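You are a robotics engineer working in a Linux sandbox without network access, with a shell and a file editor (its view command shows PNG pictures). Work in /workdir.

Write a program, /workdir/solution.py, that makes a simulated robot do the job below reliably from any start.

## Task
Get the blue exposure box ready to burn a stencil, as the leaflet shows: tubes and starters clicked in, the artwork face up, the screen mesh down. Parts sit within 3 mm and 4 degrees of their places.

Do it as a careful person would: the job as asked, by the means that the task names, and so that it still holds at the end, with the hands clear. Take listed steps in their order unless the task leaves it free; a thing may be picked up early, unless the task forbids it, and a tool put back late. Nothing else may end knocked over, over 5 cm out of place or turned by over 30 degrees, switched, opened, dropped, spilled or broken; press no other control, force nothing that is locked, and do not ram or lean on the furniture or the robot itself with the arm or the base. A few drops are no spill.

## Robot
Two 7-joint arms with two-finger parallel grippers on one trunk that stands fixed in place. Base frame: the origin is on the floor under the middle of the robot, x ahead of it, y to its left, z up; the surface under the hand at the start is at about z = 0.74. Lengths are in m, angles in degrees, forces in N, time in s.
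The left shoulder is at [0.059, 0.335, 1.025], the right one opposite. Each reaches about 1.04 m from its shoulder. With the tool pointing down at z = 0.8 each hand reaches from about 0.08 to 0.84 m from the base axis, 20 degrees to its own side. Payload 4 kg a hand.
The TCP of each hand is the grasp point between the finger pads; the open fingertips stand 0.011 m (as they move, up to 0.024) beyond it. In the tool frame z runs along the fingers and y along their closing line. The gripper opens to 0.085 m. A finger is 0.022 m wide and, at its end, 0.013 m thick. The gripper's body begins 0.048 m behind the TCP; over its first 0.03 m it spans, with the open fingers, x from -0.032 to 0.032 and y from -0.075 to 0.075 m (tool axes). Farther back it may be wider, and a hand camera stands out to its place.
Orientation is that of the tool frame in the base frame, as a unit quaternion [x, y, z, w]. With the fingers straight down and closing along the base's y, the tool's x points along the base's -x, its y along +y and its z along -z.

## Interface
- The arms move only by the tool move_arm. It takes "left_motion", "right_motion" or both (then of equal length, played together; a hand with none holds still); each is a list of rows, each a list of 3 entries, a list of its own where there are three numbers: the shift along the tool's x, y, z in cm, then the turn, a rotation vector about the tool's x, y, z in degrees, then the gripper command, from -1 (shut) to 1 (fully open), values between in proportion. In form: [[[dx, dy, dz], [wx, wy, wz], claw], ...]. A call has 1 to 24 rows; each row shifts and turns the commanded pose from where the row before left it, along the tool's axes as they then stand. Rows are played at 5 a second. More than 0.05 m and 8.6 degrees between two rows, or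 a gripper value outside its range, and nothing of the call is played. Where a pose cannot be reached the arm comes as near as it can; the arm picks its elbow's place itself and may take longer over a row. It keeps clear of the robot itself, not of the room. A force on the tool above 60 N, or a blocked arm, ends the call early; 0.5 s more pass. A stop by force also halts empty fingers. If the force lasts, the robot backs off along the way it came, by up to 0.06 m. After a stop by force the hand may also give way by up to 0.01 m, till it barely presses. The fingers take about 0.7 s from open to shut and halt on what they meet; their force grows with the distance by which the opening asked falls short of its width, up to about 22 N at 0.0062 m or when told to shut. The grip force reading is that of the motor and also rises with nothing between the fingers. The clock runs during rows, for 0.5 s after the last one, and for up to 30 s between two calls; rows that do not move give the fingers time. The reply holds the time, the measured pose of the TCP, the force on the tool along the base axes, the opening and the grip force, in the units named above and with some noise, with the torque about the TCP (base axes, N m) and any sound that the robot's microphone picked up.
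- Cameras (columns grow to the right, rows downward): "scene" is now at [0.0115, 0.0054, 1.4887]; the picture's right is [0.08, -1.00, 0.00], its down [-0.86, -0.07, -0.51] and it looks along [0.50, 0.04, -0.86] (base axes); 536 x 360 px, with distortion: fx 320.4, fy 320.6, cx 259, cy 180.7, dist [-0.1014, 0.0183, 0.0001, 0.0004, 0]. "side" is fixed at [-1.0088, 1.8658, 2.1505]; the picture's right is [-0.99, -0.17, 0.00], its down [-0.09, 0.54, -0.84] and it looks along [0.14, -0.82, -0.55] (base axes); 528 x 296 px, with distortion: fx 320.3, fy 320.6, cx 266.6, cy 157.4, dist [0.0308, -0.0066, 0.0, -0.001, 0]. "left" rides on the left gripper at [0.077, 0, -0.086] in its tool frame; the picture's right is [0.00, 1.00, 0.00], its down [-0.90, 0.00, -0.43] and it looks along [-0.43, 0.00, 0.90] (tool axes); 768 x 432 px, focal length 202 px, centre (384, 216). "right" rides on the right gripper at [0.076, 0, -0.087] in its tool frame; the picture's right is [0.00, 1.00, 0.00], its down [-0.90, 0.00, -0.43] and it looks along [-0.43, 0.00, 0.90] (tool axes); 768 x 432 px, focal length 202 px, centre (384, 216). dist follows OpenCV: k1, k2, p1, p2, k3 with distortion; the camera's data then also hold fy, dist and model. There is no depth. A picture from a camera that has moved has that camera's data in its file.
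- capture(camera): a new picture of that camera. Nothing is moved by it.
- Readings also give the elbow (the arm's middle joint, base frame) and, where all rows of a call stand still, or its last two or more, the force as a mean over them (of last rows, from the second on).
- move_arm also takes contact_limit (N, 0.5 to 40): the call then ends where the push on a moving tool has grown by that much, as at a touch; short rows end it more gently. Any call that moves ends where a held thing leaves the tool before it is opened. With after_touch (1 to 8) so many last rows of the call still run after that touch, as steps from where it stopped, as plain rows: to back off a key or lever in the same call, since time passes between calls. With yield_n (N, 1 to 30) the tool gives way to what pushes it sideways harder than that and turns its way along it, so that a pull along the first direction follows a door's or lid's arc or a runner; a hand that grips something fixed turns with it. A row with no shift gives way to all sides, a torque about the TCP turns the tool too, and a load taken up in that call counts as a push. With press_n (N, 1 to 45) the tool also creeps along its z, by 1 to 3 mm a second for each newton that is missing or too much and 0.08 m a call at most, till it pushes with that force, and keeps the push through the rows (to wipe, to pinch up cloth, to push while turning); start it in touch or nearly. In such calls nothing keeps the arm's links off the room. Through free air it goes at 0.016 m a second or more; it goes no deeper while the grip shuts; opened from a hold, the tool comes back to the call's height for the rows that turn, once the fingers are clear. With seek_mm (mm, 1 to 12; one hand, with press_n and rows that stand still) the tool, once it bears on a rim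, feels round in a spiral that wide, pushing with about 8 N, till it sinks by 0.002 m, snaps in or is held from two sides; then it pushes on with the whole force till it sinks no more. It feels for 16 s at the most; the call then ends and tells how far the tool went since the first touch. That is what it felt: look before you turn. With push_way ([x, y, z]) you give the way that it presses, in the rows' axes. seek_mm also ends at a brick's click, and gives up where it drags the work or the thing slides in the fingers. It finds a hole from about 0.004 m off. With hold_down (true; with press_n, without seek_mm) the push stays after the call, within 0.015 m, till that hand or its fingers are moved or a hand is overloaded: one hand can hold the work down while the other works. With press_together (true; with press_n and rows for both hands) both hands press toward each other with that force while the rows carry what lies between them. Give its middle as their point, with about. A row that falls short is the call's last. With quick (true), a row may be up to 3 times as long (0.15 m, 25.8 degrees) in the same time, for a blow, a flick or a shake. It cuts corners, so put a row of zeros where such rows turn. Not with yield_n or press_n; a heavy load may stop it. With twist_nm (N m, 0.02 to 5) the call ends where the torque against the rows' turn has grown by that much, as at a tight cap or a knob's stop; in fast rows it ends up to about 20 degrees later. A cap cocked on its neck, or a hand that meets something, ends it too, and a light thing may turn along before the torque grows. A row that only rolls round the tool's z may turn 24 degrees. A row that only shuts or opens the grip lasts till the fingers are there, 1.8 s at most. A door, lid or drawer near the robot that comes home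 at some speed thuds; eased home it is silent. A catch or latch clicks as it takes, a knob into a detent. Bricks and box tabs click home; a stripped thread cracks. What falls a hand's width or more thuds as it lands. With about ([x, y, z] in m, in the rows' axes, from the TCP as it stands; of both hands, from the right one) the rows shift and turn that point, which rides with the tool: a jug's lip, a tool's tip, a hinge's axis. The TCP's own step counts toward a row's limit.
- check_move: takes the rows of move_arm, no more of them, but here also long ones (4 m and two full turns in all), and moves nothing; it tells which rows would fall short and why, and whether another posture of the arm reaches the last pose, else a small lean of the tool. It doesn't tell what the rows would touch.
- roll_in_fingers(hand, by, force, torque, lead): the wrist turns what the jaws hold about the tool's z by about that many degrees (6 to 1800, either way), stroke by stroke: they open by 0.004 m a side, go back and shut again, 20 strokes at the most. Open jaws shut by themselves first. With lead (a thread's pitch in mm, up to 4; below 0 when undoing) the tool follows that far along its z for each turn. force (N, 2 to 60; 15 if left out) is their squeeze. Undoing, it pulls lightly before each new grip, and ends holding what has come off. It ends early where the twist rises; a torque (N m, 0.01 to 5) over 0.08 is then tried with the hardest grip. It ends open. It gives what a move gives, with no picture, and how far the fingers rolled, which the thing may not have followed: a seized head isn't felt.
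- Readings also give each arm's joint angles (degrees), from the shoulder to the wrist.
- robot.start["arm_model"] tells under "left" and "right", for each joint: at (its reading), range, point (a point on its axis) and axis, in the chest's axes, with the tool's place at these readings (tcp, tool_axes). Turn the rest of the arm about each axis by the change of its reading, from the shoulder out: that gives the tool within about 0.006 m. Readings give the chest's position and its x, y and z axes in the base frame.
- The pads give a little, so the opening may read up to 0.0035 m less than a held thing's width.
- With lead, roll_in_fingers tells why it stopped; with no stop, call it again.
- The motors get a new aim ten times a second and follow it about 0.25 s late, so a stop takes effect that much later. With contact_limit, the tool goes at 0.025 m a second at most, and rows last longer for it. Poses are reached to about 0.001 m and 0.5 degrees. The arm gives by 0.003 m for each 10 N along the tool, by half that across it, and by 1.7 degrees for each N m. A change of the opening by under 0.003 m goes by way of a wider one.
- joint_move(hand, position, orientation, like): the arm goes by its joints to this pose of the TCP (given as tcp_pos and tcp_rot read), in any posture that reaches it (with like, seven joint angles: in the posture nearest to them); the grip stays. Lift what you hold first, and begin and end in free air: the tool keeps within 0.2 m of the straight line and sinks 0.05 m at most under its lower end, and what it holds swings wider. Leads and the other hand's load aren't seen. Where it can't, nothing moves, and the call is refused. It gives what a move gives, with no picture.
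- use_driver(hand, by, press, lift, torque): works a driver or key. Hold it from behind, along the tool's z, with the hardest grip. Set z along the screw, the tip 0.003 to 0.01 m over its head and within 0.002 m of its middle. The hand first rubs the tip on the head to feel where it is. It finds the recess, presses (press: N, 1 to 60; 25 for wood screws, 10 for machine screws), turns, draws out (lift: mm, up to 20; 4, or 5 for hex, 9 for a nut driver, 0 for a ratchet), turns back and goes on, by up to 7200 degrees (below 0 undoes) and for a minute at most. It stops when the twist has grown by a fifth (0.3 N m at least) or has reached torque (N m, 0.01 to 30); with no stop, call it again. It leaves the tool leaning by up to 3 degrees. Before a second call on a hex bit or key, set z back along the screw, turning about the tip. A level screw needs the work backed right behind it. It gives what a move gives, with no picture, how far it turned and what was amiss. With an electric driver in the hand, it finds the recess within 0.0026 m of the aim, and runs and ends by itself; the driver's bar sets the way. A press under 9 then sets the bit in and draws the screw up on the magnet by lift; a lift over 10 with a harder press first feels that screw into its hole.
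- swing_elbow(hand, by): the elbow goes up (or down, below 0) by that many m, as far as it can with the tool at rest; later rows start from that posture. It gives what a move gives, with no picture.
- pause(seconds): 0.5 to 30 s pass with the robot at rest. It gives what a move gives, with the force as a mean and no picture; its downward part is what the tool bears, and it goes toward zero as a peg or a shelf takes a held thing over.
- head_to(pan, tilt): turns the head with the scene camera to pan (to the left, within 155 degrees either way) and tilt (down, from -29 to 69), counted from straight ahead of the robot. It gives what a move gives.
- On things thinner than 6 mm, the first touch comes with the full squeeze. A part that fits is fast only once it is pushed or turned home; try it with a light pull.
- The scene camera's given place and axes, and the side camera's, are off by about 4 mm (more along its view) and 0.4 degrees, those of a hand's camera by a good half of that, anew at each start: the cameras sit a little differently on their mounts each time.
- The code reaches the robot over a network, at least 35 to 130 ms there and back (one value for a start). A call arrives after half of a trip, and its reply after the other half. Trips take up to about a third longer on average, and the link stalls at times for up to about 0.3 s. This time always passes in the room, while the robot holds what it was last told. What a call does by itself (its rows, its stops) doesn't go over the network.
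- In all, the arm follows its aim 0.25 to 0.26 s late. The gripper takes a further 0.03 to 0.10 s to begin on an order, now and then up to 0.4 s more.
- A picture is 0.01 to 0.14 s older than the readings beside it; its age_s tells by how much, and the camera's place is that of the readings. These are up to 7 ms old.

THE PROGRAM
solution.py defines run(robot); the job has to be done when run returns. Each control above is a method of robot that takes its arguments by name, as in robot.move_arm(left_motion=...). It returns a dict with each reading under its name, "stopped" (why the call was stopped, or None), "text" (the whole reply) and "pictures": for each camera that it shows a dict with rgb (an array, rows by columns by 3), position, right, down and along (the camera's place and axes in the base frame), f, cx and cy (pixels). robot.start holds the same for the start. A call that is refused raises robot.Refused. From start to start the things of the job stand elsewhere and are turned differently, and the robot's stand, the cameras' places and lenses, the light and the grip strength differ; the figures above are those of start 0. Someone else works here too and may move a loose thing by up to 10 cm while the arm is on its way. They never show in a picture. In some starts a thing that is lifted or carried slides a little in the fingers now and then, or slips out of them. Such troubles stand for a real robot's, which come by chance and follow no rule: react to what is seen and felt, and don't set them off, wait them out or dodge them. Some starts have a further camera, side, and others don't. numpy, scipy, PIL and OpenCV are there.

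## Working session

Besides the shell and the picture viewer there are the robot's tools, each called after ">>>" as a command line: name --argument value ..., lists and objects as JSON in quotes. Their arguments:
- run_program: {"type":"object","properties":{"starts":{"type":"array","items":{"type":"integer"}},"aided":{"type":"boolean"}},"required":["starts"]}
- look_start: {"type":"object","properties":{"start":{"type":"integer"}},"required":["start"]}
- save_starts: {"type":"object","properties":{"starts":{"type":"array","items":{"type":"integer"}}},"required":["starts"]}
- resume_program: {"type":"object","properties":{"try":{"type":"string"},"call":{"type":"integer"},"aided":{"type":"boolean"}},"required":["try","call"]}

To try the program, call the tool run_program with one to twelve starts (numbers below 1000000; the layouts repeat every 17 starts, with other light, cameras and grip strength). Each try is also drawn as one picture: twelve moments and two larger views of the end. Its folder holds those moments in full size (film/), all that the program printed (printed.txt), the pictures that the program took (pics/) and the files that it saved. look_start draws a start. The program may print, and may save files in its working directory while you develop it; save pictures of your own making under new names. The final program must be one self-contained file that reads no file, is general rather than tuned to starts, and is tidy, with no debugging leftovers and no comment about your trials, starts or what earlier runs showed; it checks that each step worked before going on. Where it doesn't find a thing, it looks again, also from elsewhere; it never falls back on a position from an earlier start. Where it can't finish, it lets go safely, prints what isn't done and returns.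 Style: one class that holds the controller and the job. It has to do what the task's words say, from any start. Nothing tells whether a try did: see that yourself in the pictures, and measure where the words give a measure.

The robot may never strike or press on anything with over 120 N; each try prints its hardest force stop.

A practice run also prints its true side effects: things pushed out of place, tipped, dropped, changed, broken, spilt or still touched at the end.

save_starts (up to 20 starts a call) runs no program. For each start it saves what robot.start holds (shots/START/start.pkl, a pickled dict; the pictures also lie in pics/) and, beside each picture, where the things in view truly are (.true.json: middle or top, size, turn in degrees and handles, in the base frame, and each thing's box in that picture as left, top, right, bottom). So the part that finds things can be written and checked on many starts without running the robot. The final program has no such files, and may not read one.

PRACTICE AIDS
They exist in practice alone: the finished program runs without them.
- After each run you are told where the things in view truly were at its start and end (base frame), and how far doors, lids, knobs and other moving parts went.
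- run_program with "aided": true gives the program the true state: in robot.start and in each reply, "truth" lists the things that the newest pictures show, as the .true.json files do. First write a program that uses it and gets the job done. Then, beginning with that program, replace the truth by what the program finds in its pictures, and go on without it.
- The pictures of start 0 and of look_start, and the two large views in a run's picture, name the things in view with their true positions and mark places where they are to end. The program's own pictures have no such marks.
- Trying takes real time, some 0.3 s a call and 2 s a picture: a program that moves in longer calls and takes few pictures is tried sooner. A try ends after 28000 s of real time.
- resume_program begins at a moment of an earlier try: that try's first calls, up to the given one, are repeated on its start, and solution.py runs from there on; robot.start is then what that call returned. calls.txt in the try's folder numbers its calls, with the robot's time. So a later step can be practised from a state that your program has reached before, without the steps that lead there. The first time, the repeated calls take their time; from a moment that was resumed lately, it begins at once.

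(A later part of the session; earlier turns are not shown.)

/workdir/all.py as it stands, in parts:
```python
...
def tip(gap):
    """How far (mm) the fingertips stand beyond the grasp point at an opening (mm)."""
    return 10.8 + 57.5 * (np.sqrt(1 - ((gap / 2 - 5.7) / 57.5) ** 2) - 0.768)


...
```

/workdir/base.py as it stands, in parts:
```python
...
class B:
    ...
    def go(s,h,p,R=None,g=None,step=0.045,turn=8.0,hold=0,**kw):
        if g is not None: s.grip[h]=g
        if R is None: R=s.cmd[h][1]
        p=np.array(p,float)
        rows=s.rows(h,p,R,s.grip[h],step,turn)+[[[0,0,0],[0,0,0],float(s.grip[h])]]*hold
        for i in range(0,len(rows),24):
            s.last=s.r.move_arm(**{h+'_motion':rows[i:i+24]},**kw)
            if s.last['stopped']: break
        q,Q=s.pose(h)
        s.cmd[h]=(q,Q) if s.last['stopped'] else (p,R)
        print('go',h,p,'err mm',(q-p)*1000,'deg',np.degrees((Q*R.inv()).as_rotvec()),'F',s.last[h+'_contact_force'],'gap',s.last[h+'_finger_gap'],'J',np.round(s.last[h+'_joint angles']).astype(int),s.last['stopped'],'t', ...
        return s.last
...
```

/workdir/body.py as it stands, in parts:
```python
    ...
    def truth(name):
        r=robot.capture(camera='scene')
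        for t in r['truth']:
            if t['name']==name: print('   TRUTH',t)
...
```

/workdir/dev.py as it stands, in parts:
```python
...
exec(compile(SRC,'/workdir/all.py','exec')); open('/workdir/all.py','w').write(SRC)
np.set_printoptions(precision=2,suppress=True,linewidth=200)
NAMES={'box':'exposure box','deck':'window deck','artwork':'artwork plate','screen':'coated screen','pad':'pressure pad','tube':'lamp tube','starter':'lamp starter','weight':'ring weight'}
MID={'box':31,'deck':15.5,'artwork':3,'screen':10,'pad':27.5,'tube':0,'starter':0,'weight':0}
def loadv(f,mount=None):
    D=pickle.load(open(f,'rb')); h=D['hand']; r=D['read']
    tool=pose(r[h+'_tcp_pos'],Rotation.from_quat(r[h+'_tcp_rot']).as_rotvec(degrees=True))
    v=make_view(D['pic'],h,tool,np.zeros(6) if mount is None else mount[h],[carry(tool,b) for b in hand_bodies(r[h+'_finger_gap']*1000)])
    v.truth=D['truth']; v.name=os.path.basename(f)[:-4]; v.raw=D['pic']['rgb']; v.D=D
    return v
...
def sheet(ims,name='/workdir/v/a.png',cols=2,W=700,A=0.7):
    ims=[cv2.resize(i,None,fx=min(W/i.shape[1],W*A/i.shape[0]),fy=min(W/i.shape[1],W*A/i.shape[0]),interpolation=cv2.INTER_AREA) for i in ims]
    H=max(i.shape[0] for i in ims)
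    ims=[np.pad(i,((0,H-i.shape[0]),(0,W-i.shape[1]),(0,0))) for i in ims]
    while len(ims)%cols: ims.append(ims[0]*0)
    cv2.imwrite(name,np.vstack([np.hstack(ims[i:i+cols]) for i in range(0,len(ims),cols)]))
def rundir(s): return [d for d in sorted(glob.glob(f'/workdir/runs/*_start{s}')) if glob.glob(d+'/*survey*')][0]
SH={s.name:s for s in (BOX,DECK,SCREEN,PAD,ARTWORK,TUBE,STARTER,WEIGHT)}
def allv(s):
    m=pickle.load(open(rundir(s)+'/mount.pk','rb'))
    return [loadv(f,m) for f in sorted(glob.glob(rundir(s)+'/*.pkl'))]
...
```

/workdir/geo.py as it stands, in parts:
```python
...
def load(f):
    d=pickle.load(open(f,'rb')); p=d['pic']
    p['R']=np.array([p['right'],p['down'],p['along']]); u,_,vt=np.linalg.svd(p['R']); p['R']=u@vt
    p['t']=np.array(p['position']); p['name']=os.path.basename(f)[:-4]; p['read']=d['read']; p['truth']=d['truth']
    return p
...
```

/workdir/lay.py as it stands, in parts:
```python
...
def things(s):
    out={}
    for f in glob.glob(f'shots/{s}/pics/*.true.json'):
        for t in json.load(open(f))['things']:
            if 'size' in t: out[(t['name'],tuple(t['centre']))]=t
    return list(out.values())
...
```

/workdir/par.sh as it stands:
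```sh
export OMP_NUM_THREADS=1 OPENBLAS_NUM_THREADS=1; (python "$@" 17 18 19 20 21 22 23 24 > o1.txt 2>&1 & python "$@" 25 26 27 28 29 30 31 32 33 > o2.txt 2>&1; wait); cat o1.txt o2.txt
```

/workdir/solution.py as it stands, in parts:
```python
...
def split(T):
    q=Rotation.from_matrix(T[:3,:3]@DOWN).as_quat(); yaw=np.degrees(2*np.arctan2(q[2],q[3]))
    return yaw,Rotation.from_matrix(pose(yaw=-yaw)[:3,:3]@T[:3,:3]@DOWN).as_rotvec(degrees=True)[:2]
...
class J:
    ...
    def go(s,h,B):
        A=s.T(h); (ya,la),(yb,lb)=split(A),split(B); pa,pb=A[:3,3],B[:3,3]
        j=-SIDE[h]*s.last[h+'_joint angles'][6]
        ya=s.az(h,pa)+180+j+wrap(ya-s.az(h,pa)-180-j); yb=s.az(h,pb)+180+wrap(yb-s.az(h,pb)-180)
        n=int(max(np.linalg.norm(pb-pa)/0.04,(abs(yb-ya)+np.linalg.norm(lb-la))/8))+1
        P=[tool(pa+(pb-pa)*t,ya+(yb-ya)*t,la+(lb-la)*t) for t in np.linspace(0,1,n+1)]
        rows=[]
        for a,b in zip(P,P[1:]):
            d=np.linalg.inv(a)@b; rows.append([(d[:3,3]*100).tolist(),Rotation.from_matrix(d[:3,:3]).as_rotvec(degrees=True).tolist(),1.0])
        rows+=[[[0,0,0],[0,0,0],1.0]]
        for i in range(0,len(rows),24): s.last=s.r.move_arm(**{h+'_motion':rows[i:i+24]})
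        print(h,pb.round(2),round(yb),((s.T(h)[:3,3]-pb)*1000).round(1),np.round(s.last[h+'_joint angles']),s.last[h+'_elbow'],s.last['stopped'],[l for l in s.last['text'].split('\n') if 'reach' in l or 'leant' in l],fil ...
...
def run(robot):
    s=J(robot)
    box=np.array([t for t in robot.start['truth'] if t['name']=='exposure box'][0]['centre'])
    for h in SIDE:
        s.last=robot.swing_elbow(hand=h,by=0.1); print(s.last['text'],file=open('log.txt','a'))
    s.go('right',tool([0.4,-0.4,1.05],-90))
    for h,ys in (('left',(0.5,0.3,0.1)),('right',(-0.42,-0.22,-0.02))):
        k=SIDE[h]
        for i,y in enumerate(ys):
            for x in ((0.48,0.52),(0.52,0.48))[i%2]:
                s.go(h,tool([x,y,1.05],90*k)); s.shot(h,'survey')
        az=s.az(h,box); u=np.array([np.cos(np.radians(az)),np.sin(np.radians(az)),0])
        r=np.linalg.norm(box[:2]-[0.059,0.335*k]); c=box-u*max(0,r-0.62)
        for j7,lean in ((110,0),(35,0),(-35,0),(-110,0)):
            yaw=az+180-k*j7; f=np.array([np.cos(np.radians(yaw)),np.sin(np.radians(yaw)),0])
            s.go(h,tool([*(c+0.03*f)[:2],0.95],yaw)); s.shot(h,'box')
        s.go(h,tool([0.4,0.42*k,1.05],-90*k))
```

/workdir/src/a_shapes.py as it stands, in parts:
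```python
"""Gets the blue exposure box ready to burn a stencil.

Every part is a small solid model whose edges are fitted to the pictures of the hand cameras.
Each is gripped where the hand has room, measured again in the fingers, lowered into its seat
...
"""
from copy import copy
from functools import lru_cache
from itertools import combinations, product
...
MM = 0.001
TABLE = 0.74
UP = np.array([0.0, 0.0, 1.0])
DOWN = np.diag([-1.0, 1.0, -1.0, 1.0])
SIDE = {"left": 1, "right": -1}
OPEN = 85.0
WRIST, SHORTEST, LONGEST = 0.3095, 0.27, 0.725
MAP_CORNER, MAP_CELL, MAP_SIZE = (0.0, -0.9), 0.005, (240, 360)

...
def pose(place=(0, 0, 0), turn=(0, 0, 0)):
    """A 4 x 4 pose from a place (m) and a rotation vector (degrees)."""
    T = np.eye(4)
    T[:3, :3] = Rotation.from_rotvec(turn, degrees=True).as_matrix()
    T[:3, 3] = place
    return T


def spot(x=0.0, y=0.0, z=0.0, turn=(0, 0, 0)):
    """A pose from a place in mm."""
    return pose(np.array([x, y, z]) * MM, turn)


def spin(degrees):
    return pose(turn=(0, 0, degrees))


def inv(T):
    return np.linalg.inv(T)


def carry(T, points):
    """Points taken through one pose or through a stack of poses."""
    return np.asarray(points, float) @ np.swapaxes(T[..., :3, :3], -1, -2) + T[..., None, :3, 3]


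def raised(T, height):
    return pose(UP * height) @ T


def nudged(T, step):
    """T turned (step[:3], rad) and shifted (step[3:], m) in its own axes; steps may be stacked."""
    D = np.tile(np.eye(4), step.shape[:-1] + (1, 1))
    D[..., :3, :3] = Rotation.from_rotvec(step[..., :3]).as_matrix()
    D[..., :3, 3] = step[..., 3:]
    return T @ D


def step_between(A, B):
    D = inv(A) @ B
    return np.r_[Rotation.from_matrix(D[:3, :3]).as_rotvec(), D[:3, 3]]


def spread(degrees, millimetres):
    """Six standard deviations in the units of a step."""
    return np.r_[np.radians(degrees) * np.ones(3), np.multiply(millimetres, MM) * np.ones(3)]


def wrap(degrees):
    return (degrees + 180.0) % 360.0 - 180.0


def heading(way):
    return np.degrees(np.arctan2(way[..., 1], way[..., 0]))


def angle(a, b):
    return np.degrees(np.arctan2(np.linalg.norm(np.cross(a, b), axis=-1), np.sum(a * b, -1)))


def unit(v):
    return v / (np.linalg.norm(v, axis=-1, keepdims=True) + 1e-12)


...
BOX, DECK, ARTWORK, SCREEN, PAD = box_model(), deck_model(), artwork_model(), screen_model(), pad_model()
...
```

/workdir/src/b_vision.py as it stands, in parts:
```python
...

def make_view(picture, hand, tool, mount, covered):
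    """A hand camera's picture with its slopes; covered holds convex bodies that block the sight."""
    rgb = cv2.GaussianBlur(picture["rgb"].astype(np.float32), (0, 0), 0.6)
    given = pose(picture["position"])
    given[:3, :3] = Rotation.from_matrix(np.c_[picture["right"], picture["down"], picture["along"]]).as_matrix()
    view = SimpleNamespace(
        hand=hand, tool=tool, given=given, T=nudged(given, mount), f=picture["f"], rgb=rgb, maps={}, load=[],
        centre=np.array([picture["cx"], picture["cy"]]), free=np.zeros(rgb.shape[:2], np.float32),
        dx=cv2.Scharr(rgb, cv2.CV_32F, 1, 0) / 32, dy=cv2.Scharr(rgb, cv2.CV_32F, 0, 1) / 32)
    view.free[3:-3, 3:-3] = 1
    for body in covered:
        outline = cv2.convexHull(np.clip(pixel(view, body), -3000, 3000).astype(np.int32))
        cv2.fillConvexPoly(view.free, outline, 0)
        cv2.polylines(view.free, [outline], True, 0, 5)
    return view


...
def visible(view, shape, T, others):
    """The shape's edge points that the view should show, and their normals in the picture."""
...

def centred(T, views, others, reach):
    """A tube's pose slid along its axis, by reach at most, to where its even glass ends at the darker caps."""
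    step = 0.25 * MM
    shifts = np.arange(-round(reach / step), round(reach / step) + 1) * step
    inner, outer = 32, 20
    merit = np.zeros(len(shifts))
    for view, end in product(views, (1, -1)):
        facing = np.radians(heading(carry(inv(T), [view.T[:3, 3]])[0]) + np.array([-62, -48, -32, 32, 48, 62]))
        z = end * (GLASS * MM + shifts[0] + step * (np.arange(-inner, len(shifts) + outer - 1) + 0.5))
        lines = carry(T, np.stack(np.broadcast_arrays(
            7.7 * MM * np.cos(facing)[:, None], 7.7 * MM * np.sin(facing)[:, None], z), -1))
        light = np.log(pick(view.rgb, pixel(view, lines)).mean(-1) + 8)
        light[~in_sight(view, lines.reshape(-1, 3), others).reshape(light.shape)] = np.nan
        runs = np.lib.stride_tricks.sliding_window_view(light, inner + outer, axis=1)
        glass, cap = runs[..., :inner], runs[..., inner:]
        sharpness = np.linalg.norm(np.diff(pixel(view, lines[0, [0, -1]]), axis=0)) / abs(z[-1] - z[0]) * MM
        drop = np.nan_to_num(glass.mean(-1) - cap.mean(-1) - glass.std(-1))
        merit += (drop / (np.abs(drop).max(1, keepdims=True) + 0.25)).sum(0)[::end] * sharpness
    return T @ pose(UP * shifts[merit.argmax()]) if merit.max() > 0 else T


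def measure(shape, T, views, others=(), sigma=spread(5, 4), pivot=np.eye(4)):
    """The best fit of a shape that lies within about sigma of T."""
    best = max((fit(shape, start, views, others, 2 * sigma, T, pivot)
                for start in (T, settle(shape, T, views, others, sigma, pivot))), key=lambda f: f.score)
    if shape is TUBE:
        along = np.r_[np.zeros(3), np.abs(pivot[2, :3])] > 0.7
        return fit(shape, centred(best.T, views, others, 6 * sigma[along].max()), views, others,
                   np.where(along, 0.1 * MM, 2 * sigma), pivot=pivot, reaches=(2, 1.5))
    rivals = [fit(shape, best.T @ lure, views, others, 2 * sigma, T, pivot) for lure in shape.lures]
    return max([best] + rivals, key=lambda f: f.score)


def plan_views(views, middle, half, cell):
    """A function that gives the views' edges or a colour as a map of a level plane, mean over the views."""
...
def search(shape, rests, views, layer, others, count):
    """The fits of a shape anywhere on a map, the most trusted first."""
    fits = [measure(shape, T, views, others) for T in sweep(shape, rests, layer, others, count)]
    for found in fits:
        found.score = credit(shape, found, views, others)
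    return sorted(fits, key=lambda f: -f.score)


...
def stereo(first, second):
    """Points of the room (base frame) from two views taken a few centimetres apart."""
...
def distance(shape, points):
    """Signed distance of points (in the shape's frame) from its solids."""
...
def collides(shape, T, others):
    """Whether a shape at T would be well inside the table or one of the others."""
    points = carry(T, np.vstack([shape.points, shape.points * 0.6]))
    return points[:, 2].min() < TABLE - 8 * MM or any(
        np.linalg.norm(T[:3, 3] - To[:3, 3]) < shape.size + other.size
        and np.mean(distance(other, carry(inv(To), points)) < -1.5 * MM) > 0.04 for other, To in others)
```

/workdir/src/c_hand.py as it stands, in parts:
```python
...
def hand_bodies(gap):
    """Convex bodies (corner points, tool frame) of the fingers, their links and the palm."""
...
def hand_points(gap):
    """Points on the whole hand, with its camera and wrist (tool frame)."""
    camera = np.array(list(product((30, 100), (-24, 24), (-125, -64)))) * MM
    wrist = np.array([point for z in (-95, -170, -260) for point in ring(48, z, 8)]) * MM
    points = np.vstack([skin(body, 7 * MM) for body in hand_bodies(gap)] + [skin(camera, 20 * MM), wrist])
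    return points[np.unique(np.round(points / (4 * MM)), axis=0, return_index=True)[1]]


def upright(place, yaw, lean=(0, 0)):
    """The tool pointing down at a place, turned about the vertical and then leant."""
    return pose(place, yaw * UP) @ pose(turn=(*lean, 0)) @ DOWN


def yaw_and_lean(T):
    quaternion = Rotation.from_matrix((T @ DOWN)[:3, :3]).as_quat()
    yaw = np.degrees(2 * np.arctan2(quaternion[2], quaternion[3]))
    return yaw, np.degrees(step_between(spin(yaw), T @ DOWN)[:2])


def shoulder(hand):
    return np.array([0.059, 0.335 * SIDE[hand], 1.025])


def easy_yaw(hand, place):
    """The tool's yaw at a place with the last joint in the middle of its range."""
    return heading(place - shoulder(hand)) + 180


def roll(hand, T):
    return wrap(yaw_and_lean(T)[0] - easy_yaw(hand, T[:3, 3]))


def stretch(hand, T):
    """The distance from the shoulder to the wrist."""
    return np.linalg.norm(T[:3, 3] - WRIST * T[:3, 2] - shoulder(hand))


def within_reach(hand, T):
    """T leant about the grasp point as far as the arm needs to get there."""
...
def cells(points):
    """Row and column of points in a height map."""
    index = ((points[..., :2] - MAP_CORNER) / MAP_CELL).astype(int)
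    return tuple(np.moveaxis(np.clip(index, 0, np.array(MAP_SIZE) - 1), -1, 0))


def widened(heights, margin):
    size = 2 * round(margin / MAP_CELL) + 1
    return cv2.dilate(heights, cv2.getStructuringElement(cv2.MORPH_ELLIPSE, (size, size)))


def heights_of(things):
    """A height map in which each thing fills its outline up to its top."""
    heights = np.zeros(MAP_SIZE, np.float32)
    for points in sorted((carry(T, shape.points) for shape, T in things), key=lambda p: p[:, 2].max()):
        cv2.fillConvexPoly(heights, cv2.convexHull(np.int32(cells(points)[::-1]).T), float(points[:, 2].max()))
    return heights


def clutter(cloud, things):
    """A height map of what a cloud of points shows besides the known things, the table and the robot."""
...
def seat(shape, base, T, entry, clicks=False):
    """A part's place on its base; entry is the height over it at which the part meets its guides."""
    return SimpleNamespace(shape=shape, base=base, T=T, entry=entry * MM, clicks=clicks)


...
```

```bash
cd /workdir && python - <<'E'
p='src/b_vision.py'; s=open(p).read()
s=s.replace("centred(best.T, views, others, 6 * sigma[along].max())","centred(best.T, views, others)")
s=s.replace('''def centred(T, views, others, reach):
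    """A tube's pose slid along its axis, by reach at most, to where its even glass ends at the darker caps."""
    step = 0.25 * MM
    shifts = np.arange(-round(reach / step), round(reach / step) + 1) * step
    inner, outer = 32, 20
''','''def centred(T, views, others):
    """A tube's pose slid along its axis to where its even glass ends at the darker caps."""
    step, inner, outer = 0.25 * MM, 32, 20
    shifts = np.arange(-100, 101) * step
''')
s=s.replace("def make_view(picture, hand, tool, mount, covered):","def make_view(picture, tool, mount, covered):").replace("hand=hand, tool=tool, given","tool=tool, given")
open(p,'w').write(s)
p='dev.py'; s=open(p).read()
s=s.replace("make_view(D['pic'],h,tool,","make_view(D['pic'],tool,").replace("v.truth=D['truth'];","v.hand=h; v.truth=D['truth'];")
s=s.replace("np.set_printoptions","log=lambda *a:None\nnp.set_printoptions")
open(p,'w').write(s)
E
cat > src/d_job.py <<'E'


# ---------------------------------------------------------------- the controller and the job

# the least score at which a fit counts as the part
TRUST = {"box": 0.4, "tube": 0.34, "starter": 0.5, "deck": 0.42, "artwork": 0.48, "screen": 0.48, "pad": 0.48,
         "weight": 0.55}
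# how far a held part may be from where it was gripped (tool axes), if it has stayed put and if it has slid
FIRM, SLID = spread((0.3, 0.15, 0.3), (0.4, 0.3, 0.08)), spread((1.5, 7, 1.5), (5, 0.5, 4))


def misplacement(shape, T, goal):
    """By how many mm and degrees a part at T is off the goal, in the nearest of its like poses."""
    if shape.round:
        degrees = min(angle(T[:3, 2], way * goal[:3, 2]) for way in (1, -1))
    else:
        degrees = min(np.degrees(np.linalg.norm(step_between(T @ twin, goal)[:3])) for twin in shape.twins)
    return np.linalg.norm(T[:3, 3] - goal[:3, 3]) / MM, degrees


class Setback(Exception):
    """A step didn't work; the job goes on after a new look at the table."""


class ExposureBoxJob:
    """Works with one hand at a time while the other waits at its side."""

    def __init__(self, robot):
        self.robot = robot
        self.reading = robot.start
        self.hand = None
        self.gap = OPEN
        self.mounts = {}
        self.stack = []
        self.loose = []
        self.held = None
        self.clutter = np.zeros(MAP_SIZE, np.float32)
        self.clicked = False
        self.surveys = 0

    # ------------------------------------------------------------ moving

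    def tool(self):
        turn = Rotation.from_quat(self.reading[self.hand + "_tcp_rot"]).as_rotvec(degrees=True)
        return pose(self.reading[self.hand + "_tcp_pos"], turn)

    def opening(self):
        return self.reading[self.hand + "_finger_gap"] / MM

    def move(self, poses, rest=1, **options):
        """Plays the poses and some rows at rest; tells whether it was stopped on the way."""
        steps = [step_between(a, b) for a, b in zip([self.tool(), *poses], poses)] + [np.zeros(6)] * rest
        rows = [[(step[3:] * 100).tolist(), np.degrees(step[:3]).tolist(), 2 * self.gap / OPEN - 1] for step in steps]
        for first in range(0, len(rows), 24):
            self.reading = self.robot.move_arm(**{self.hand + "_motion": rows[first:first + 24]}, **options)
            for line in self.reading["text"].splitlines():
                for sound in re.findall(r"\b(snap|pop)\b", line) if "heard" in line else ():
                    self.clicked = sound == "snap"
            if self.held:
                self.held.part.T = self.tool() @ self.held.T
                if self.opening() < self.held.grip.width - 6 or "left the tool" in str(self.reading["stopped"]):
                    name, self.held = self.held.part.shape.name, None
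                    raise Setback(f"the {name} slipped out of the fingers")
            if self.reading["stopped"]:
                return True
        return False

    def fingers(self, gap):
        self.gap = gap
        self.move([], rest=3)

    def align(self, goal, tries=4):
        """Brings the tool to a nearby pose as exactly as the arm allows."""
        for _ in range(tries):
            step = step_between(self.tool(), goal)
            if np.linalg.norm(step[3:]) < 0.45 * MM and np.degrees(np.linalg.norm(step[:3])) < 0.25:
                return
            self.move(leg(self.tool(), goal))

    def feel(self, goal, slow=0.012, limit=4):
        """Goes straight to the goal, slowly at the end; tells whether a touch stopped it."""
        start = self.tool()
        share = max(0.0, 1 - slow / (np.linalg.norm(goal[:3, 3] - start[:3, 3]) + 1e-9))
        near = nudged(start, share * step_between(start, goal))
        return self.move(leg(start, near, 5 * MM, 2) + leg(near, goal, 2 * MM, 1), contact_limit=limit)

    def others(self, *skipped):
        """Shapes and poses of the known parts, without the one in the hand and the skipped ones."""
        skipped += (self.held.part,) if self.held else ()
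        return [(part.shape, part.T) for part in self.stack + self.loose if all(part is not s for s in skipped)]

    def headroom(self):
        """A function that tells by how much tool poses must rise to keep the hand and its load over all things."""
        terrain = widened(np.maximum(self.clutter, heights_of(self.others())), 0.015).clip(TABLE + 0.02)
        body = hand_points(self.held.grip.width if self.held else OPEN)
        if self.held:
            body = np.vstack([body, carry(self.held.T, self.held.part.shape.points)])

        def lack(poses):
            points = carry(np.array(poses), body)
            return max(0.0, (terrain[cells(points)] + 0.022 - points[..., 2]).max())

        return lack

    def over(self, T, height=0.0):
        """A pose at least so high over T that is within reach and clear of all things."""
        lack = self.headroom()
        for _ in range(2):
            height += lack([within_reach(self.hand, raised(T, height))])
        return within_reach(self.hand, raised(T, min(height, CEILING - T[2, 3])))

    def route(self, start, goal, height, bulge):
        """Level poses from over the start to over the goal, in a bow toward the robot, short of the last joint's stop."""
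        joint = -SIDE[self.hand] * self.reading[self.hand + "_joint angles"][6]
        rolls = joint + wrap(roll(self.hand, start) - joint), roll(self.hand, goal)
        a, b = (np.r_[T[:2, 3], turn, yaw_and_lean(T)[1]] for T, turn in zip((start, goal), rolls))
        way = np.linalg.norm((b - a)[:2]) + np.pi * bulge
        count = int(max(way / 0.03, (abs(b - a)[2:].sum() + 150 * way) / 8)) + 2
        poses = []
        for share in np.linspace(0, 1, count):
            x, y, turn, *lean = a + (b - a) * share
            place = np.array([x - bulge * np.sin(np.pi * share), y, height])
            poses.append(within_reach(self.hand, upright(place, easy_yaw(self.hand, place) + turn, lean)))
        return poses

    def travel(self, goal):
        """Goes up, across and down to a pose, as low as the things on the way allow."""
        start, lack, choices = self.tool(), self.headroom(), []
        for bulge in (0.0, 0.06, 0.12):
            height = max(start[2, 3], goal[2, 3])
            for _ in range(4):
                poses = self.route(start, goal, height, bulge)
                short = lack(poses)
                if short < 2 * MM or height >= CEILING:
                    break
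                height = min(height + short, CEILING)
            cramped = min(stretch(self.hand, T) for T in poses) < SHORTEST
            choices.append((height + 0.5 * bulge + 10 * short + 0.1 * cramped, poses))
        corners = min(choices, key=lambda choice: choice[0])[1]
        corners = [start, corners[0], *corners, corners[-1], goal]
        stopped = self.move([T for a, b in zip(corners, corners[1:]) for T in leg(a, b)])
        if stopped or np.linalg.norm(self.tool()[:3, 3] - goal[:3, 3]) > 0.02:
            raise Setback(f"the {self.hand} arm didn't get where it was sent")

    def use(self, hand):
        """Sends the hand at work to its waiting place and goes on with this one."""
        if self.hand and hand != self.hand:
            self.gap = OPEN
            place = np.array([0.4, 0.42 * SIDE[self.hand], CEILING])
            self.travel(upright(place, easy_yaw(self.hand, place) - 60 * SIDE[self.hand]))
        self.hand = hand

    # ------------------------------------------------------------ looking

    def picture(self):
        """A view of the hand's camera; a held part is measured in it too."""
        tool = self.tool()
        view = make_view(self.robot.capture(camera=self.hand)["pictures"][self.hand], tool,
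                         self.mounts.get(self.hand, np.zeros(6)),
                         [carry(tool, body) for body in hand_bodies(self.opening())])
        held = self.held
        if held:
            shape, T, pivot = held.part.shape, tool @ held.prior, inv(held.prior)
            firm, slid = (measure(shape, T, [view], self.others(), sigma, pivot) for sigma in (FIRM, SLID))
            log('  held', '%.2f' % firm.score, S6(step_between(T @ pivot, firm.T @ pivot)), '| %.2f' % slid.score, S6(step_between(T @ pivot, slid.T @ pivot)), firm.count)  #DEV
            if slid.score > firm.score + 0.1:
                firm, held.prior = slid, inv(tool) @ slid.T
            held.T, held.part.T = inv(tool) @ firm.T, firm.T
            view.load = [(shape, firm.T)]
        keep(self, view)  #DEV
        return view

    def picture_from(self, T):
        self.travel(T)
        return self.picture()

    def look(self, part):
        """Views from here and from beside here, two of which show much of the part."""
        first, lack, others = self.picture(), self.headroom(), self.others(part)

        def merit(T):
            view, shift = copy(first), T @ inv(first.tool)
            view.T, view.load = shift @ first.T, [(shape, shift @ load) for shape, load in first.load]
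            shown = len(visible(view, part.shape, part.T, others)[0])
            return shown / np.linalg.norm(view.T[:3, 3] - part.T[:3, 3])

        shifts = carry(spin(yaw_and_lean(first.tool)[0]),
                       list(product((-0.06, 0, 0.06), (-0.16, -0.1, -0.05, 0.05, 0.1, 0.16), (0, 0.04))))
        places = [within_reach(self.hand, pose(shift) @ first.tool) for shift in shifts]
        places = [T for T in places if not lack([T]) and abs(roll(self.hand, T)) < 165
                  and stretch(self.hand, T) > SHORTEST and -SIDE[self.hand] * T[1, 3] < 0.24]
        places.sort(key=lambda T: -merit(T) / (1 + 2 * np.linalg.norm(T[:3, 3] - first.tool[:3, 3])))
        views = [first]
        if places:
            views.append(self.picture_from(places[0]))
            apart = [T for T in places if np.linalg.norm(T[:3, 3] - places[0][:3, 3]) > 0.07]
            if apart and merit(first.tool) < 0.5 * merit(places[0]):
                views.append(self.picture_from(apart[0]))
        return views

    def confirm(self, part, views, sigma):
        """Measures a part near its known pose; the whole stack goes with a part of it."""
        found = measure(part.shape, part.T, views, self.others(part), sigma)
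        log(' confirm', part.shape.name, '%.2f' % found.score, found.count, S6(step_between(part.T, found.T)), ERR(part.shape, found.T))  #DEV
        if found.score < TRUST[part.shape.name]:
            raise Setback(f"the {part.shape.name} isn't where it was")
        self.shift(part, found.T)

    def shift(self, part, T):
        change = T @ inv(part.T)
        for moved in self.stack if any(part is p for p in self.stack) else [part]:
            moved.T = change @ moved.T

    def survey(self):
        """Finds the stack and the loose parts, along further lines over the table while any is missing."""
        views = []
        for x in np.roll(SURVEY_LINES, -self.surveys):
            pairs = {hand: self.scan(hand, x) for hand in SIDE}
            views += [pair[0] for hand in SIDE for pair in pairs[hand]]
            self.loose = []
            if not self.find_stack(views):
                continue
            for hand in SIDE:
                if hand not in self.mounts:
                    self.map_clutter(pairs)
                    self.calibrate(hand, [view for pair in pairs[hand] for view in pair])
            complete = self.find_loose(views)
            self.map_clutter(pairs)
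            if complete:
                break
        self.surveys += 1
        if not self.stack:
            raise Setback("the box wasn't found")

    def scan(self, hand, x):
        """Three pairs of views of the hand's half of the table."""
        self.use(hand)
        self.gap = OPEN
        return [[self.picture_from(within_reach(hand, upright((x + dx, y, CEILING), 90 * SIDE[hand])))
                 for dx in (-0.02, 0.02)] for y in 0.04 + SIDE[hand] * np.array([0.46, 0.26, 0.06])]

    def map_clutter(self, pairs):
        self.clutter = clutter(np.vstack([stereo(*pair) for hand in SIDE for pair in pairs[hand]]), self.others())

    def find_stack(self, views):
        """Finds the box, or the topmost large part on it; tells whether it did."""
        large = [part for part in self.stack if part.shape.size > 0.07]
        shape, level = (large[-1].shape, large[-1].T[2, 3] - TABLE) if large else (BOX, 0.0)
        rests = [raised(rest, level) for rest in shape.rests]
        found = search(shape, rests, views, plan_views(views, *WORK_AREA), [], 3)[0]
        log('stack', shape.name, '%.2f' % found.score, ERR(shape, found.T))  #DEV
        if found.score < TRUST[shape.name]:
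            return False
        if large:
            self.shift(large[-1], min((found.T @ twin for twin in shape.twins),
                                      key=lambda T: angle(T[:3, 0], large[-1].T[:3, 0])))
        else:
            self.stack = [SimpleNamespace(shape=BOX, T=found.T)]
        return True

    def calibrate(self, hand, views):
        """Finds how the camera sits on the hand, from views round the box, and corrects the given views."""
        self.use(hand)
        box = self.stack[0].T[:3, 3]
        outward = (box - shoulder(hand)) * (1, 1, 0)
        middle = box - unit(outward) * max(0.0, np.linalg.norm(outward) - 0.62) + 0.21 * UP
        yaws = easy_yaw(hand, middle) - SIDE[hand] * np.array([110, 35, -35, -110])
        around = [self.picture_from(self.over(upright(middle, yaw) @ spot(x=-30))) for yaw in yaws]
        mount = calibrate(views[2:] + around, self.stack[0].T)
        log('mount', hand, None if mount is None else S6(mount))  #DEV
        if mount is None:
            raise Setback(f"the {hand} camera couldn't be matched to the box")
        self.mounts[hand] = mount
        for view in views:
            view.T = nudged(view.given, mount)

    def find_loose(self, views):
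        """Finds the parts that aren't seated yet, on the table or else on the stack; tells whether all were found."""
        wanted = sorted((seat.shape for seat in SEATS[len(self.stack) - 1:]), key=lambda shape: (shape.round, -shape.size))
        table = plan_views(views, *WORK_AREA)
        on_stack = plan_views(views, self.stack[0].T[:2, 3], (0.22, 0.22), WORK_AREA[2])
        top = heights_of(self.others()).max() - TABLE
        for shape in {shape.name: shape for shape in wanted}.values():
            missing = sum(shape is other for other in wanted)
            low = (0, 0.008, 0.016) if shape.round else (0.006, 0.017)
            for layer, floors, rests in ((table, low, shape.rests), (table, low, shape.tumbled),
                                         (on_stack, np.arange(0.016, top + 0.004, 0.009), [*shape.rests, *shape.tumbled])):
                if not missing or not rests:
                    continue
                rests = [raised(rest, floor) for rest in rests for floor in floors]
                for found in search(shape, rests, views, layer, self.others(), 12 if shape.round else 3):
                    if missing and found.score > TRUST[shape.name] and not collides(shape, found.T, self.others()):
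                        log('found', shape.name, '%.2f' % found.score, found.T[:3, 3].round(3), ERR(shape, found.T))  #DEV
                        self.loose.append(SimpleNamespace(shape=shape, T=found.T))
                        missing -= 1
        return len(self.loose) == len(wanted)

    # ------------------------------------------------------------ choosing a grip

    def crowding(self, things):
        """A function that gives the cost of what is near the hand at a pose and on its way there."""
        maps = [(widened(self.clutter, margin), weight) for margin, weight in ((0.005, 1.0), (0.02, 0.15))]

        def cost(T, gap):
            points = carry(np.array([T, T @ spot(z=-15), T @ spot(z=-35)]), hand_points(gap)).reshape(-1, 3)
            total = sum(weight * np.clip(4 * (heights[cells(points)] - points[:, 2]).max() / MM + 4, 0, 40)
                        for heights, weight in maps)
            for shape, place in things:
                local = carry(inv(place), points)
                near = local[((local > shape.points.min(0) - 0.012) & (local < shape.points.max(0) + 0.012)).all(1)]
                room = distance(shape, near).min(initial=1.0) / MM
                total += (max(0.0, 12 - room) / 5) ** 2 + 25 * max(0.0, 2 - room)
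            return total

        return cost

    def cheapest(self, poses, hand, gap, crowding):
        """The cost and the pose of the best of these tool poses."""
        best = np.inf, None
        for cost, T in sorted(((strain(hand, T), T) for T in poses if T[2, 2] < -0.4), key=lambda option: option[0]):
            if cost >= best[0]:
                break
            best = min(best, (cost + crowding(T, gap), T), key=lambda option: option[0])
        return best

    def base(self, seat):
        return next(part for part in self.stack if part.shape is seat.base)

    def place(self, seat):
        return self.base(seat).T @ seat.T

    def plan(self, seat, parts, hands):
        """The cheapest part, hand and grip for a seat, with the tool's pose for gripping."""
        best = SimpleNamespace(cost=150.0, part=None)
        twins = np.array(seat.shape.twins)
        for part in parts:
            at_pick, at_seat = self.crowding(self.others()), self.crowding(self.others(part))
            floor = TABLE + BOARD * (carry(part.T, part.shape.points)[:, 2].min() > TABLE + BOARD - 2.5 * MM)
            for grip, hand in product(sorted(GRIPS[seat.shape.name], key=lambda grip: grip.cost), hands):
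                if grip.cost >= best.cost:
                    break
                poses = part.T @ twins @ grip.T
                lowest = carry(poses, hand_bodies(grip.width)[0] * [[[1, 1, 1]], [[1, -1, 1]]].reshape(-1, 3) if False else np.vstack(hand_bodies(grip.width)[:2]))[..., 2].min(1)
                cost, T = self.cheapest(poses[lowest > floor - 1.5 * MM], hand, grip.opening, at_pick)
                cost += grip.cost
                if cost < best.cost:
                    cost += self.cheapest(self.place(seat) @ twins @ grip.T, hand, grip.release, at_seat)[0]
                if cost < best.cost:
                    best = SimpleNamespace(cost=cost, part=part, hand=hand, grip=grip, T=T, floor=floor)
        if best.part is None:
            raise Setback(f"no {seat.shape.name} was found that a hand can take to its seat")
        log('plan', seat.shape.name, best.hand, '%.1f' % best.cost, 'grip', GRIPS[seat.shape.name].index(best.grip) if False else '', best.grip.T[:3, 3].round(3), 'gc %.1f' % best.grip.cost, 'tilt %.0f roll %.0f' % (angle(best.T[:3, 2], -UP), roll(best.hand, best.T)))  #DEV
        return best

    # ------------------------------------------------------------ taking and seating

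    def fetch(self, seat):
        """Takes up a part for the seat."""
        for _ in range(4):
            plan = self.plan(seat, [part for part in self.loose if part.shape is seat.shape], SIDE)
            self.use(plan.hand)
            self.gap = OPEN
            self.travel(self.over(plan.T, 0.075))
            views = self.look(plan.part)
            self.confirm(plan.part, views, spread(4, 4))
            if self.take(self.plan(seat, [plan.part], [plan.hand]), views):
                return
        raise Setback(f"the {seat.shape.name} couldn't be gripped")

    def take(self, plan, views):
        """Closes the fingers on a part and lifts it; tells whether they got it."""
        part, grip = plan.part, plan.grip
        in_part = inv(part.T) @ plan.T
        self.gap = grip.opening
        self.travel(within_reach(self.hand, plan.T @ spot(z=-45)))
        last = self.picture()
        self.confirm(part, views + [last], spread(1.5, 1.5))
        goal = part.T @ in_part
        lowest = carry(goal, np.vstack(hand_bodies(grip.width)[:2]))[:, 2].min()
        goal = goal @ pose(-UP * max(0.0, plan.floor + 0.8 * MM - lowest))
        if not self.feel(goal @ spot(z=-24), slow=0):
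            self.align(goal @ spot(z=-24), tries=2)
            touched = self.feel(goal)
        else:
            touched = True
        short = step_between(self.tool(), goal)[5]
        log(' at grip', touched, S6(step_between(goal, self.tool())))  #DEV
        if touched and short > 2.5 * MM:
            tips = carry(self.tool(), [(0, side * (grip.opening / 2 + 5) * MM, tip(grip.opening) * MM) for side in (1, -1)])
            np.maximum.at(self.clutter, cells(tips), tips[:, 2])
        else:
            if touched:
                self.move([self.tool() @ spot(z=tip(grip.opening) - tip(grip.width) - 1.5)])
            elif abs(short) > 0.8 * MM:
                self.feel(goal)
            step = step_between(part.T @ in_part, self.tool()) * (0, 1, 0, 1, 0, 1)
            self.fingers(0)
            log(' gap %.1f' % self.opening())  #DEV
            if abs(self.opening() - grip.width + 1) < 4:
                T = inv(nudged(in_part, step))
                self.held = SimpleNamespace(part=part, grip=grip, T=T, prior=T, origin=part.T)
                self.move(leg(self.tool(), raised(self.tool(), 0.025), 6 * MM))
                return True
            self.fingers(grip.opening)
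        self.withdraw()
        return False

    def withdraw(self):
        self.move(leg(self.tool(), within_reach(self.hand, self.tool() @ spot(z=-40)), 0.01, 3))

    def release(self):
        grip, self.held = self.held.grip, None
        self.fingers(grip.release)
        self.withdraw()

    def press(self, force, **options):
        self.move([], rest=8, press_n=force, push_way=(-self.tool()[2, :3]).tolist(), **options)

    def insert(self, seat):
        """Lowers the held part into its seat and lets go of it there."""
        held, base = self.held, self.base(seat)
        poses = self.place(seat) @ np.array(seat.shape.twins) @ inv(held.T)
        chosen = self.cheapest(poses, self.hand, held.grip.release, self.crowding(self.others()))[1]
        if chosen is None:
            raise Setback(f"the {seat.shape.name}'s seat is out of reach")
        in_base = inv(base.T) @ chosen @ held.T

        def goal(height):
            return raised(base.T @ in_base @ inv(held.T), height)

        def height():
            return held.part.T[2, 3] - self.place(seat)[2, 3]

        for attempt in range(4):
            self.travel(self.over(goal(seat.entry)))
            views = self.look(base)
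            self.confirm(base, views, spread(1.5, 3))
            self.travel(self.over(goal(seat.entry)))
            self.feel(goal(seat.entry + 6 * MM), slow=0)
            self.confirm(base, views + [self.picture()], spread(0.5, 1))
            self.align(goal(seat.entry + 3 * MM))
            log(' hover', S6(step_between(goal(seat.entry + 3 * MM), self.tool())), 'tilt %.0f roll %.0f' % (angle(self.tool()[:3, 2], -UP), roll(self.hand, self.tool())))  #DEV
            self.clicked = False
            touched = self.feel(goal(-3 * MM), slow=seat.entry + 6 * MM)
            log(' down', touched, self.clicked, 'h %.1f' % (height() / MM), S6(step_between(goal(0), self.tool())))  #DEV
            if height() > 2 * MM and attempt:
                self.press(9, seek_mm=2 + attempt / 2)
                log(' seek h %.1f' % (height() / MM), S6(step_between(goal(0), self.tool())))  #DEV
            if seat.clicks and height() < 4 * MM:
                self.press(8 if self.clicked else 16)
                log(' press', self.clicked, 'h %.1f' % (height() / MM))  #DEV
            self.picture()
            millimetres, degrees = misplacement(seat.shape, held.part.T, self.place(seat))
            log(' in seat %.1f mm %.1f deg h %.1f' % (millimetres, degrees, height() / MM))  #DEV
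            if height() < 2.2 * MM and degrees < 4 and (self.clicked or not seat.clicks):
                return self.release()
            self.move(leg(self.tool(), raised(self.tool(), seat.entry + 6 * MM - height()), 5 * MM))
        raise Setback(f"the {seat.shape.name} didn't go into its seat")

    def check(self, part, seat):
        """Looks at a part that was let go in its seat; tells whether it sits right."""
        self.travel(self.over(self.tool(), 0.03))
        self.fingers(OPEN)
        views = self.look(part)
        self.confirm(self.base(seat), views, spread(1, 2))
        self.confirm(part, views, spread(2, 2))
        millimetres, degrees = misplacement(seat.shape, part.T, self.place(seat))
        log('CHECK', seat.shape.name, '%.1f mm %.1f deg' % (millimetres, degrees), S6(step_between(self.base(seat).T @ pose(seat.T[:3, 3]), pose(part.T[:3, 3])))[-20:], self.clicked)  #DEV
        return millimetres < 2.6 and degrees < 3.6 and (self.clicked or not seat.clicks)

    def install(self, seat):
        self.fetch(seat)
        part = self.held.part
        self.insert(seat)
        if self.check(part, seat):
            self.loose = [other for other in self.loose if other is not part]
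            self.stack.append(part)

    def clear_hand(self):
        """Sets a held part down where it was taken, and raises the hand."""
        if self.held:
            home = self.held.origin @ inv(self.held.T)
            self.travel(self.over(home, 0.02))
            self.feel(raised(home, -5 * MM))
            self.release()
        self.move(leg(self.tool(), self.over(self.tool(), 0.03), 0.01, 3))
        self.gap = OPEN

    # ------------------------------------------------------------ the job

    def run(self):
        for hand in SIDE:
            self.reading = self.robot.swing_elbow(hand=hand, by=0.1)
        self.use("right")
        doubt, trouble, tries = True, None, Counter()
        while len(self.stack) <= len(SEATS) and tries[len(self.stack)] < 6:
            tries[len(self.stack)] += 1
            try:
                if doubt:
                    if trouble:
                        self.clear_hand()
                    self.survey()
                doubt = False
                self.install(SEATS[len(self.stack) - 1])
            except (Setback, self.robot.Refused) as setback:
                log('SETBACK', setback)  #DEV
                doubt, trouble = True, setback
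        with suppress(Setback, self.robot.Refused):
            self.clear_hand()
        with suppress(Setback, self.robot.Refused):
            self.use(None)
        left = [seat.shape.name for seat in SEATS[max(len(self.stack) - 1, 0):]]
        print(f"Not done: {', '.join(left)} ({trouble or 'it would not sit right'})." if left else "The box is ready.")


def run(robot):
    ExposureBoxJob(robot).run()
E
python - <<'E'
p='/workdir/src/d_job.py'; s=open(p).read()
s=s.replace("hand_bodies(grip.width)[0] * [[[1, 1, 1]], [[1, -1, 1]]].reshape(-1, 3) if False else np.vstack(hand_bodies(grip.width)[:2])","np.vstack(hand_bodies(grip.width)[:2])")
s=s.replace("'grip', GRIPS[seat.shape.name].index(best.grip) if False else '', ","")
open(p,'w').write(s)
p='/workdir/src/a_shapes.py'; s=open(p).read()
s=s.replace("from copy import copy\n","import re\nfrom collections import Counter\nfrom contextlib import suppress\nfrom copy import copy\n")
s=s.replace("TABLE = 0.74\n","TABLE, BOARD, CEILING = 0.74, 0.008, 1.05\n")
s=s.replace("MAP_CORNER,","WORK_AREA = (0.55, 0.05), (0.42, 0.72), 0.0035\nSURVEY_LINES = (0.5, 0.58, 0.42)\nMAP_CORNER,")
open(p,'w').write(s)
E
cat > devtail.py <<'E'


# ---- DEV
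import pickle, time, traceback
np.set_printoptions(precision=2, suppress=True, linewidth=200)
_F = open('log.txt', 'w'); _T0 = time.time(); _S = SimpleNamespace(n=0, calls=0, truth={}, pic=None, clock=0)
def log(*a): print('%3d' % _S.calls, *a, file=_F, flush=True)
def S6(s): return '[%.1f %.1f %.1f|%.1f %.1f %.1f]' % (*np.degrees(s[:3]), *(s[3:] * 1000))
NAMES = {'box': 'exposure box', 'deck': 'window deck', 'artwork': 'artwork plate', 'screen': 'coated screen', 'pad': 'pressure pad', 'tube': 'lamp tube', 'starter': 'lamp starter', 'weight': 'ring weight'}
MID = {'box': 31, 'deck': 15.5, 'artwork': 3, 'screen': 10, 'pad': 27.5, 'tube': 0, 'starter': 0, 'weight': 0}
def ERR(shape, T):
    ts = _S.truth.get(NAMES[shape.name])
    if not ts: return ''
    c = carry(T, [[0, 0, MID[shape.name] * MM]])[0]
    t = min(ts, key=lambda t: np.linalg.norm(c - t['centre']))
    return 'e(%.1f %.1f %.1f)' % tuple((c - t['centre']) * 1000)
def keep(job, view):
    ok, png = cv2.imencode('.png', _S.pic['rgb'])
    pickle.dump(dict(pic={**_S.pic, 'rgb': png}, hand=job.hand, read={k: v for k, v in job.reading.items() if k not in ('pictures', 'truth')}, truth=_S.last_truth,
                     mount=job.mounts.get(job.hand), parts=[(p.shape.name, p.T) for p in job.stack + job.loose], nstack=len(job.stack),
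                     held=job.held and (job.held.part.shape.name, job.held.T, job.held.prior)), open('v%03d.pk' % _S.calls, 'wb'))
class Proxy:
    def __init__(s, r): s.r = r; s.start = r.start; s.Refused = r.Refused
    def __getattr__(s, name):
        def call(**k):
            _S.calls += 1
            r = getattr(s.r, name)(**k)
            if name == 'capture':
                _S.pic = r['pictures'][k['camera']]; _S.last_truth = r.get('truth')
                for t in r.get('truth') or []:
                    if 'size' in t:
                        old = [o for o in _S.truth.get(t['name'], []) if np.linalg.norm(np.subtract(o['centre'], t['centre'])) > 0.015]
                        _S.truth[t['name']] = (old + [t])[-4:]
            else:
                _S.clock = r.get('clock')
                notes = [l[:110] for l in r['text'].split('\n') if any(w in l for w in ('heard', 'reach', 'leant', 'stopped', 'went'))]
                if notes and name != 'swing_elbow':
                    h = 'left' if 'left_motion' in k else 'right'
                    log('    >', {a: b for a, b in k.items() if 'motion' not in a and a != 'push_way'}, ' / '.join(notes), 'F', r[h + '_contact_force'], *(['J', np.round(r[h + '_joint angles']).astype(int)] if 'reach' in r['text'] or 'leant' in r['text'] else []))
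            return r
        return call
def run(robot):
    job = ExposureBoxJob(Proxy(robot))
    try: DEVMAIN(job)
    except Exception: log(traceback.format_exc()); print('CRASH')
    log('END real %.0f s, sim %s' % (time.time() - _T0, _S.clock))
def DEVMAIN(job): job.run()
E
cat > build.py <<'E'
import glob,sys
S=''.join(open(f).read() for f in sorted(glob.glob('/workdir/src/*.py')))
if sys.argv[1]=='final': S=''.join(l for l in S.splitlines(True) if '#DEV' not in l)
else: S+=open('/workdir/devtail.py').read()+''.join(open(f).read() for f in sys.argv[2:])
open('/workdir/solution.py','w').write(S); compile(S,'solution.py','exec'); print(len(S.splitlines()),'lines')
E
cat > t7.py <<'E'
from dev import *
S6=lambda s:''; ERR=lambda *a:''
class R: start={}
for s in map(int,sys.argv[1:]):
    V=allv(s); A=[v for v in V if 'survey' in v.name]
    K=[SimpleNamespace(shape=SH[n],T=T) for n,T in pickle.load(open(rundir(s)+'/known.pk','rb'))]
    j=ExposureBoxJob(R); j.stack=K[:1]; j.loose=K[1:]
    j.clutter=clutter(np.vstack([stereo(a,b) for a,b in zip(A[::2],A[1::2])]),j.others()); np.save(rundir(s)+'/clutter.npy',j.clutter)
    o=[]; t0=time.time()
    for st in SEATS:
        try:
            p=j.plan(st,[q for q in j.loose if q.shape is st.shape],SIDE); part=p.part
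            o.append('%s %s%.0f/%.0f'%(st.shape.name[:3],p.hand[0],p.cost,p.grip.cost))
        except Setback: o.append(st.shape.name+'!!!'); part=[q for q in j.loose if q.shape is st.shape][0]
        part.T=j.place(st); j.loose=[q for q in j.loose if q is not part]; j.stack.append(part)
    print(s,'%.0fs'%(time.time()-t0),*o)
E
bash par.sh t7.py
```

```text
17 24s tub r3/0 tub r1/0 sta r1/0 sta r2/0 dec l4/0 art l4/0 scr r6/0 pad l1/0 wei l2/0 wei l2/0
18 33s tub r3/0 tub r2/0 sta r2/0 sta r3/1 dec l4/0 art l21/9 scr r6/0 pad r1/0 wei l2/0 wei l4/1
19 29s tub r5/0 tube!!! sta l1/0 sta r1/0 dec l4/0 art l4/0 scr r7/0 pad r2/0 wei l2/0 wei l2/0
20 55s tub r4/0 tub r2/0 sta l1/0 sta l1/0 dec l4/0 art l4/0 scr r8/0 pad r2/0 wei l2/0 wei l2/0
21 34s tub r3/0 tub r3/1 sta r1/0 sta r3/1 dec l4/0 art l4/0 scr r6/0 pad r0/0 wei l2/0 wei l4/1
22 58s tub r3/0 tub r3/2 sta r7/2 sta r2/1 dec l4/0 art l8/0 scr r6/0 pad r1/0 wei l2/0 wei l5/3
23 35s tub r3/0 tub r1/0 sta r1/0 sta r2/0 dec l4/0 art l4/0 scr r6/0 pad r0/0 wei l2/0 wei l2/0
24 35s tub l3/0 tub r1/0 sta r3/1 sta r1/0 dec l4/0 art l4/0 scr r6/0 pad r1/0 wei l2/0 wei l2/0
25 22s tub l3/0 tub r2/0 sta r1/0 sta r1/0 dec l4/0 art l4/0 scr r6/0 pad r2/0 wei l2/0 wei l8/2
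26 26s tub r4/0 tub r3/0 sta r1/0 sta r2/0 dec l4/0 art l4/0 scr r6/0 pad r1/0 wei l2/0 wei l2/0
27 75s tub r5/2 tub r5/4 sta r1/0 sta r2/0 dec l4/0 art l59/0 scr r7/0 pad r0/0 wei l2/0 wei l2/0
28 49s tub r3/0 tub r6/1 sta r1/0 sta r2/0 dec l4/0 art l11/0 scr r6/0 pad r1/0 wei r2/0 wei l4/0
29 34s tub r3/0 tub r4/2 sta r1/0 sta r1/0 dec l4/0 art l18/9 scr r6/0 pad r0/0 wei l2/0 wei l4/1
30 37s tub l3/0 tub r9/4 sta r2/0 sta r3/0 dec l4/0 art l4/0 scr r7/0 pad l3/0 wei l2/0 wei l2/0
31 30s tub r7/2 tube!!! sta l2/0 sta r1/0 dec l4/0 art l4/0 scr r7/0 pad r1/0 wei l4/1 wei l5/1
32 36s tub l3/0 tub r5/2 sta l1/0 sta r3/0 dec l4/0 art l4/0 scr r7/0 pad r3/0 wei l2/0 wei l2/0
33 30s tub r3/0 tub r1/0 sta l1/0 sta r1/0 dec l4/0 art l6/0 scr r7/0 pad r1/0 wei l4/1 wei l4/1
```

```bash
cd /workdir && cat > t8.py <<'E'
from dev import *
ims=[]
for s in range(17,34):
    C=np.load(rundir(s)+'/clutter.npy'); K=[(SH[n],T) for n,T in pickle.load(open(rundir(s)+'/known.pk','rb'))]
    im=cv2.applyColorMap(np.clip((C-0.74)/0.25*255,0,255).astype(np.uint8),cv2.COLORMAP_JET); im[C==0]=255; im[(heights_of(K)>0)&(C==0)]=160
    im=im[30:220][::-1,::-1].copy(); cv2.putText(im,str(s),(3,15),0,0.5,(0,0,0)); im[0]=0; im[:,0]=0; ims.append(im)
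sheet(ims,cols=4,W=360)
for s,n in ((18,'artwork'),(29,'artwork'),(27,'artwork'),(28,'artwork'),(19,'tube'),(31,'tube')):
    K=[(SH[m],T) for m,T in pickle.load(open(rundir(s)+'/known.pk','rb'))]
    print(s,'box',K[0][1][:3,3],heading(K[0][1][:3,0]).round(),[(T[:3,3].round(3),carry(T,sh.points)[:,2].min().round(4),angle(T[:3,2],UP).round()) for sh,T in K if sh.name==n])
E
python t8.py
```

```text
18 box [0.51 0.07 0.74] 165.0 [(array([0.46, 0.39, 0.76]), np.float64(0.7571), np.float64(1.0))]
29 box [ 0.4  -0.01  0.74] -162.0 [(array([0.29, 0.33, 0.76]), np.float64(0.7569), np.float64(1.0))]
27 box [0.51 0.03 0.74] 146.0 [(array([0.36, 0.36, 0.76]), np.float64(0.7572), np.float64(2.0))]
28 box [ 0.58 -0.07  0.74] -96.0 [(array([0.43, 0.28, 0.76]), np.float64(0.7567), np.float64(3.0))]
19 box [0.58 0.11 0.74] -56.0 [(array([ 0.48, -0.34,  0.76]), np.float64(0.7467), np.float64(91.0)), (array([ 0.56, -0.04,  0.74]), np.float64(0.7358), np.float64(90.0))]
31 box [0.64 0.02 0.74] 171.0 [(array([ 0.4 , -0.04,  0.74]), np.float64(0.7357), np.float64(91.0)), (array([ 0.53, -0.28,  0.76]), np.float64(0.7498), np.float64(90.0))]
```

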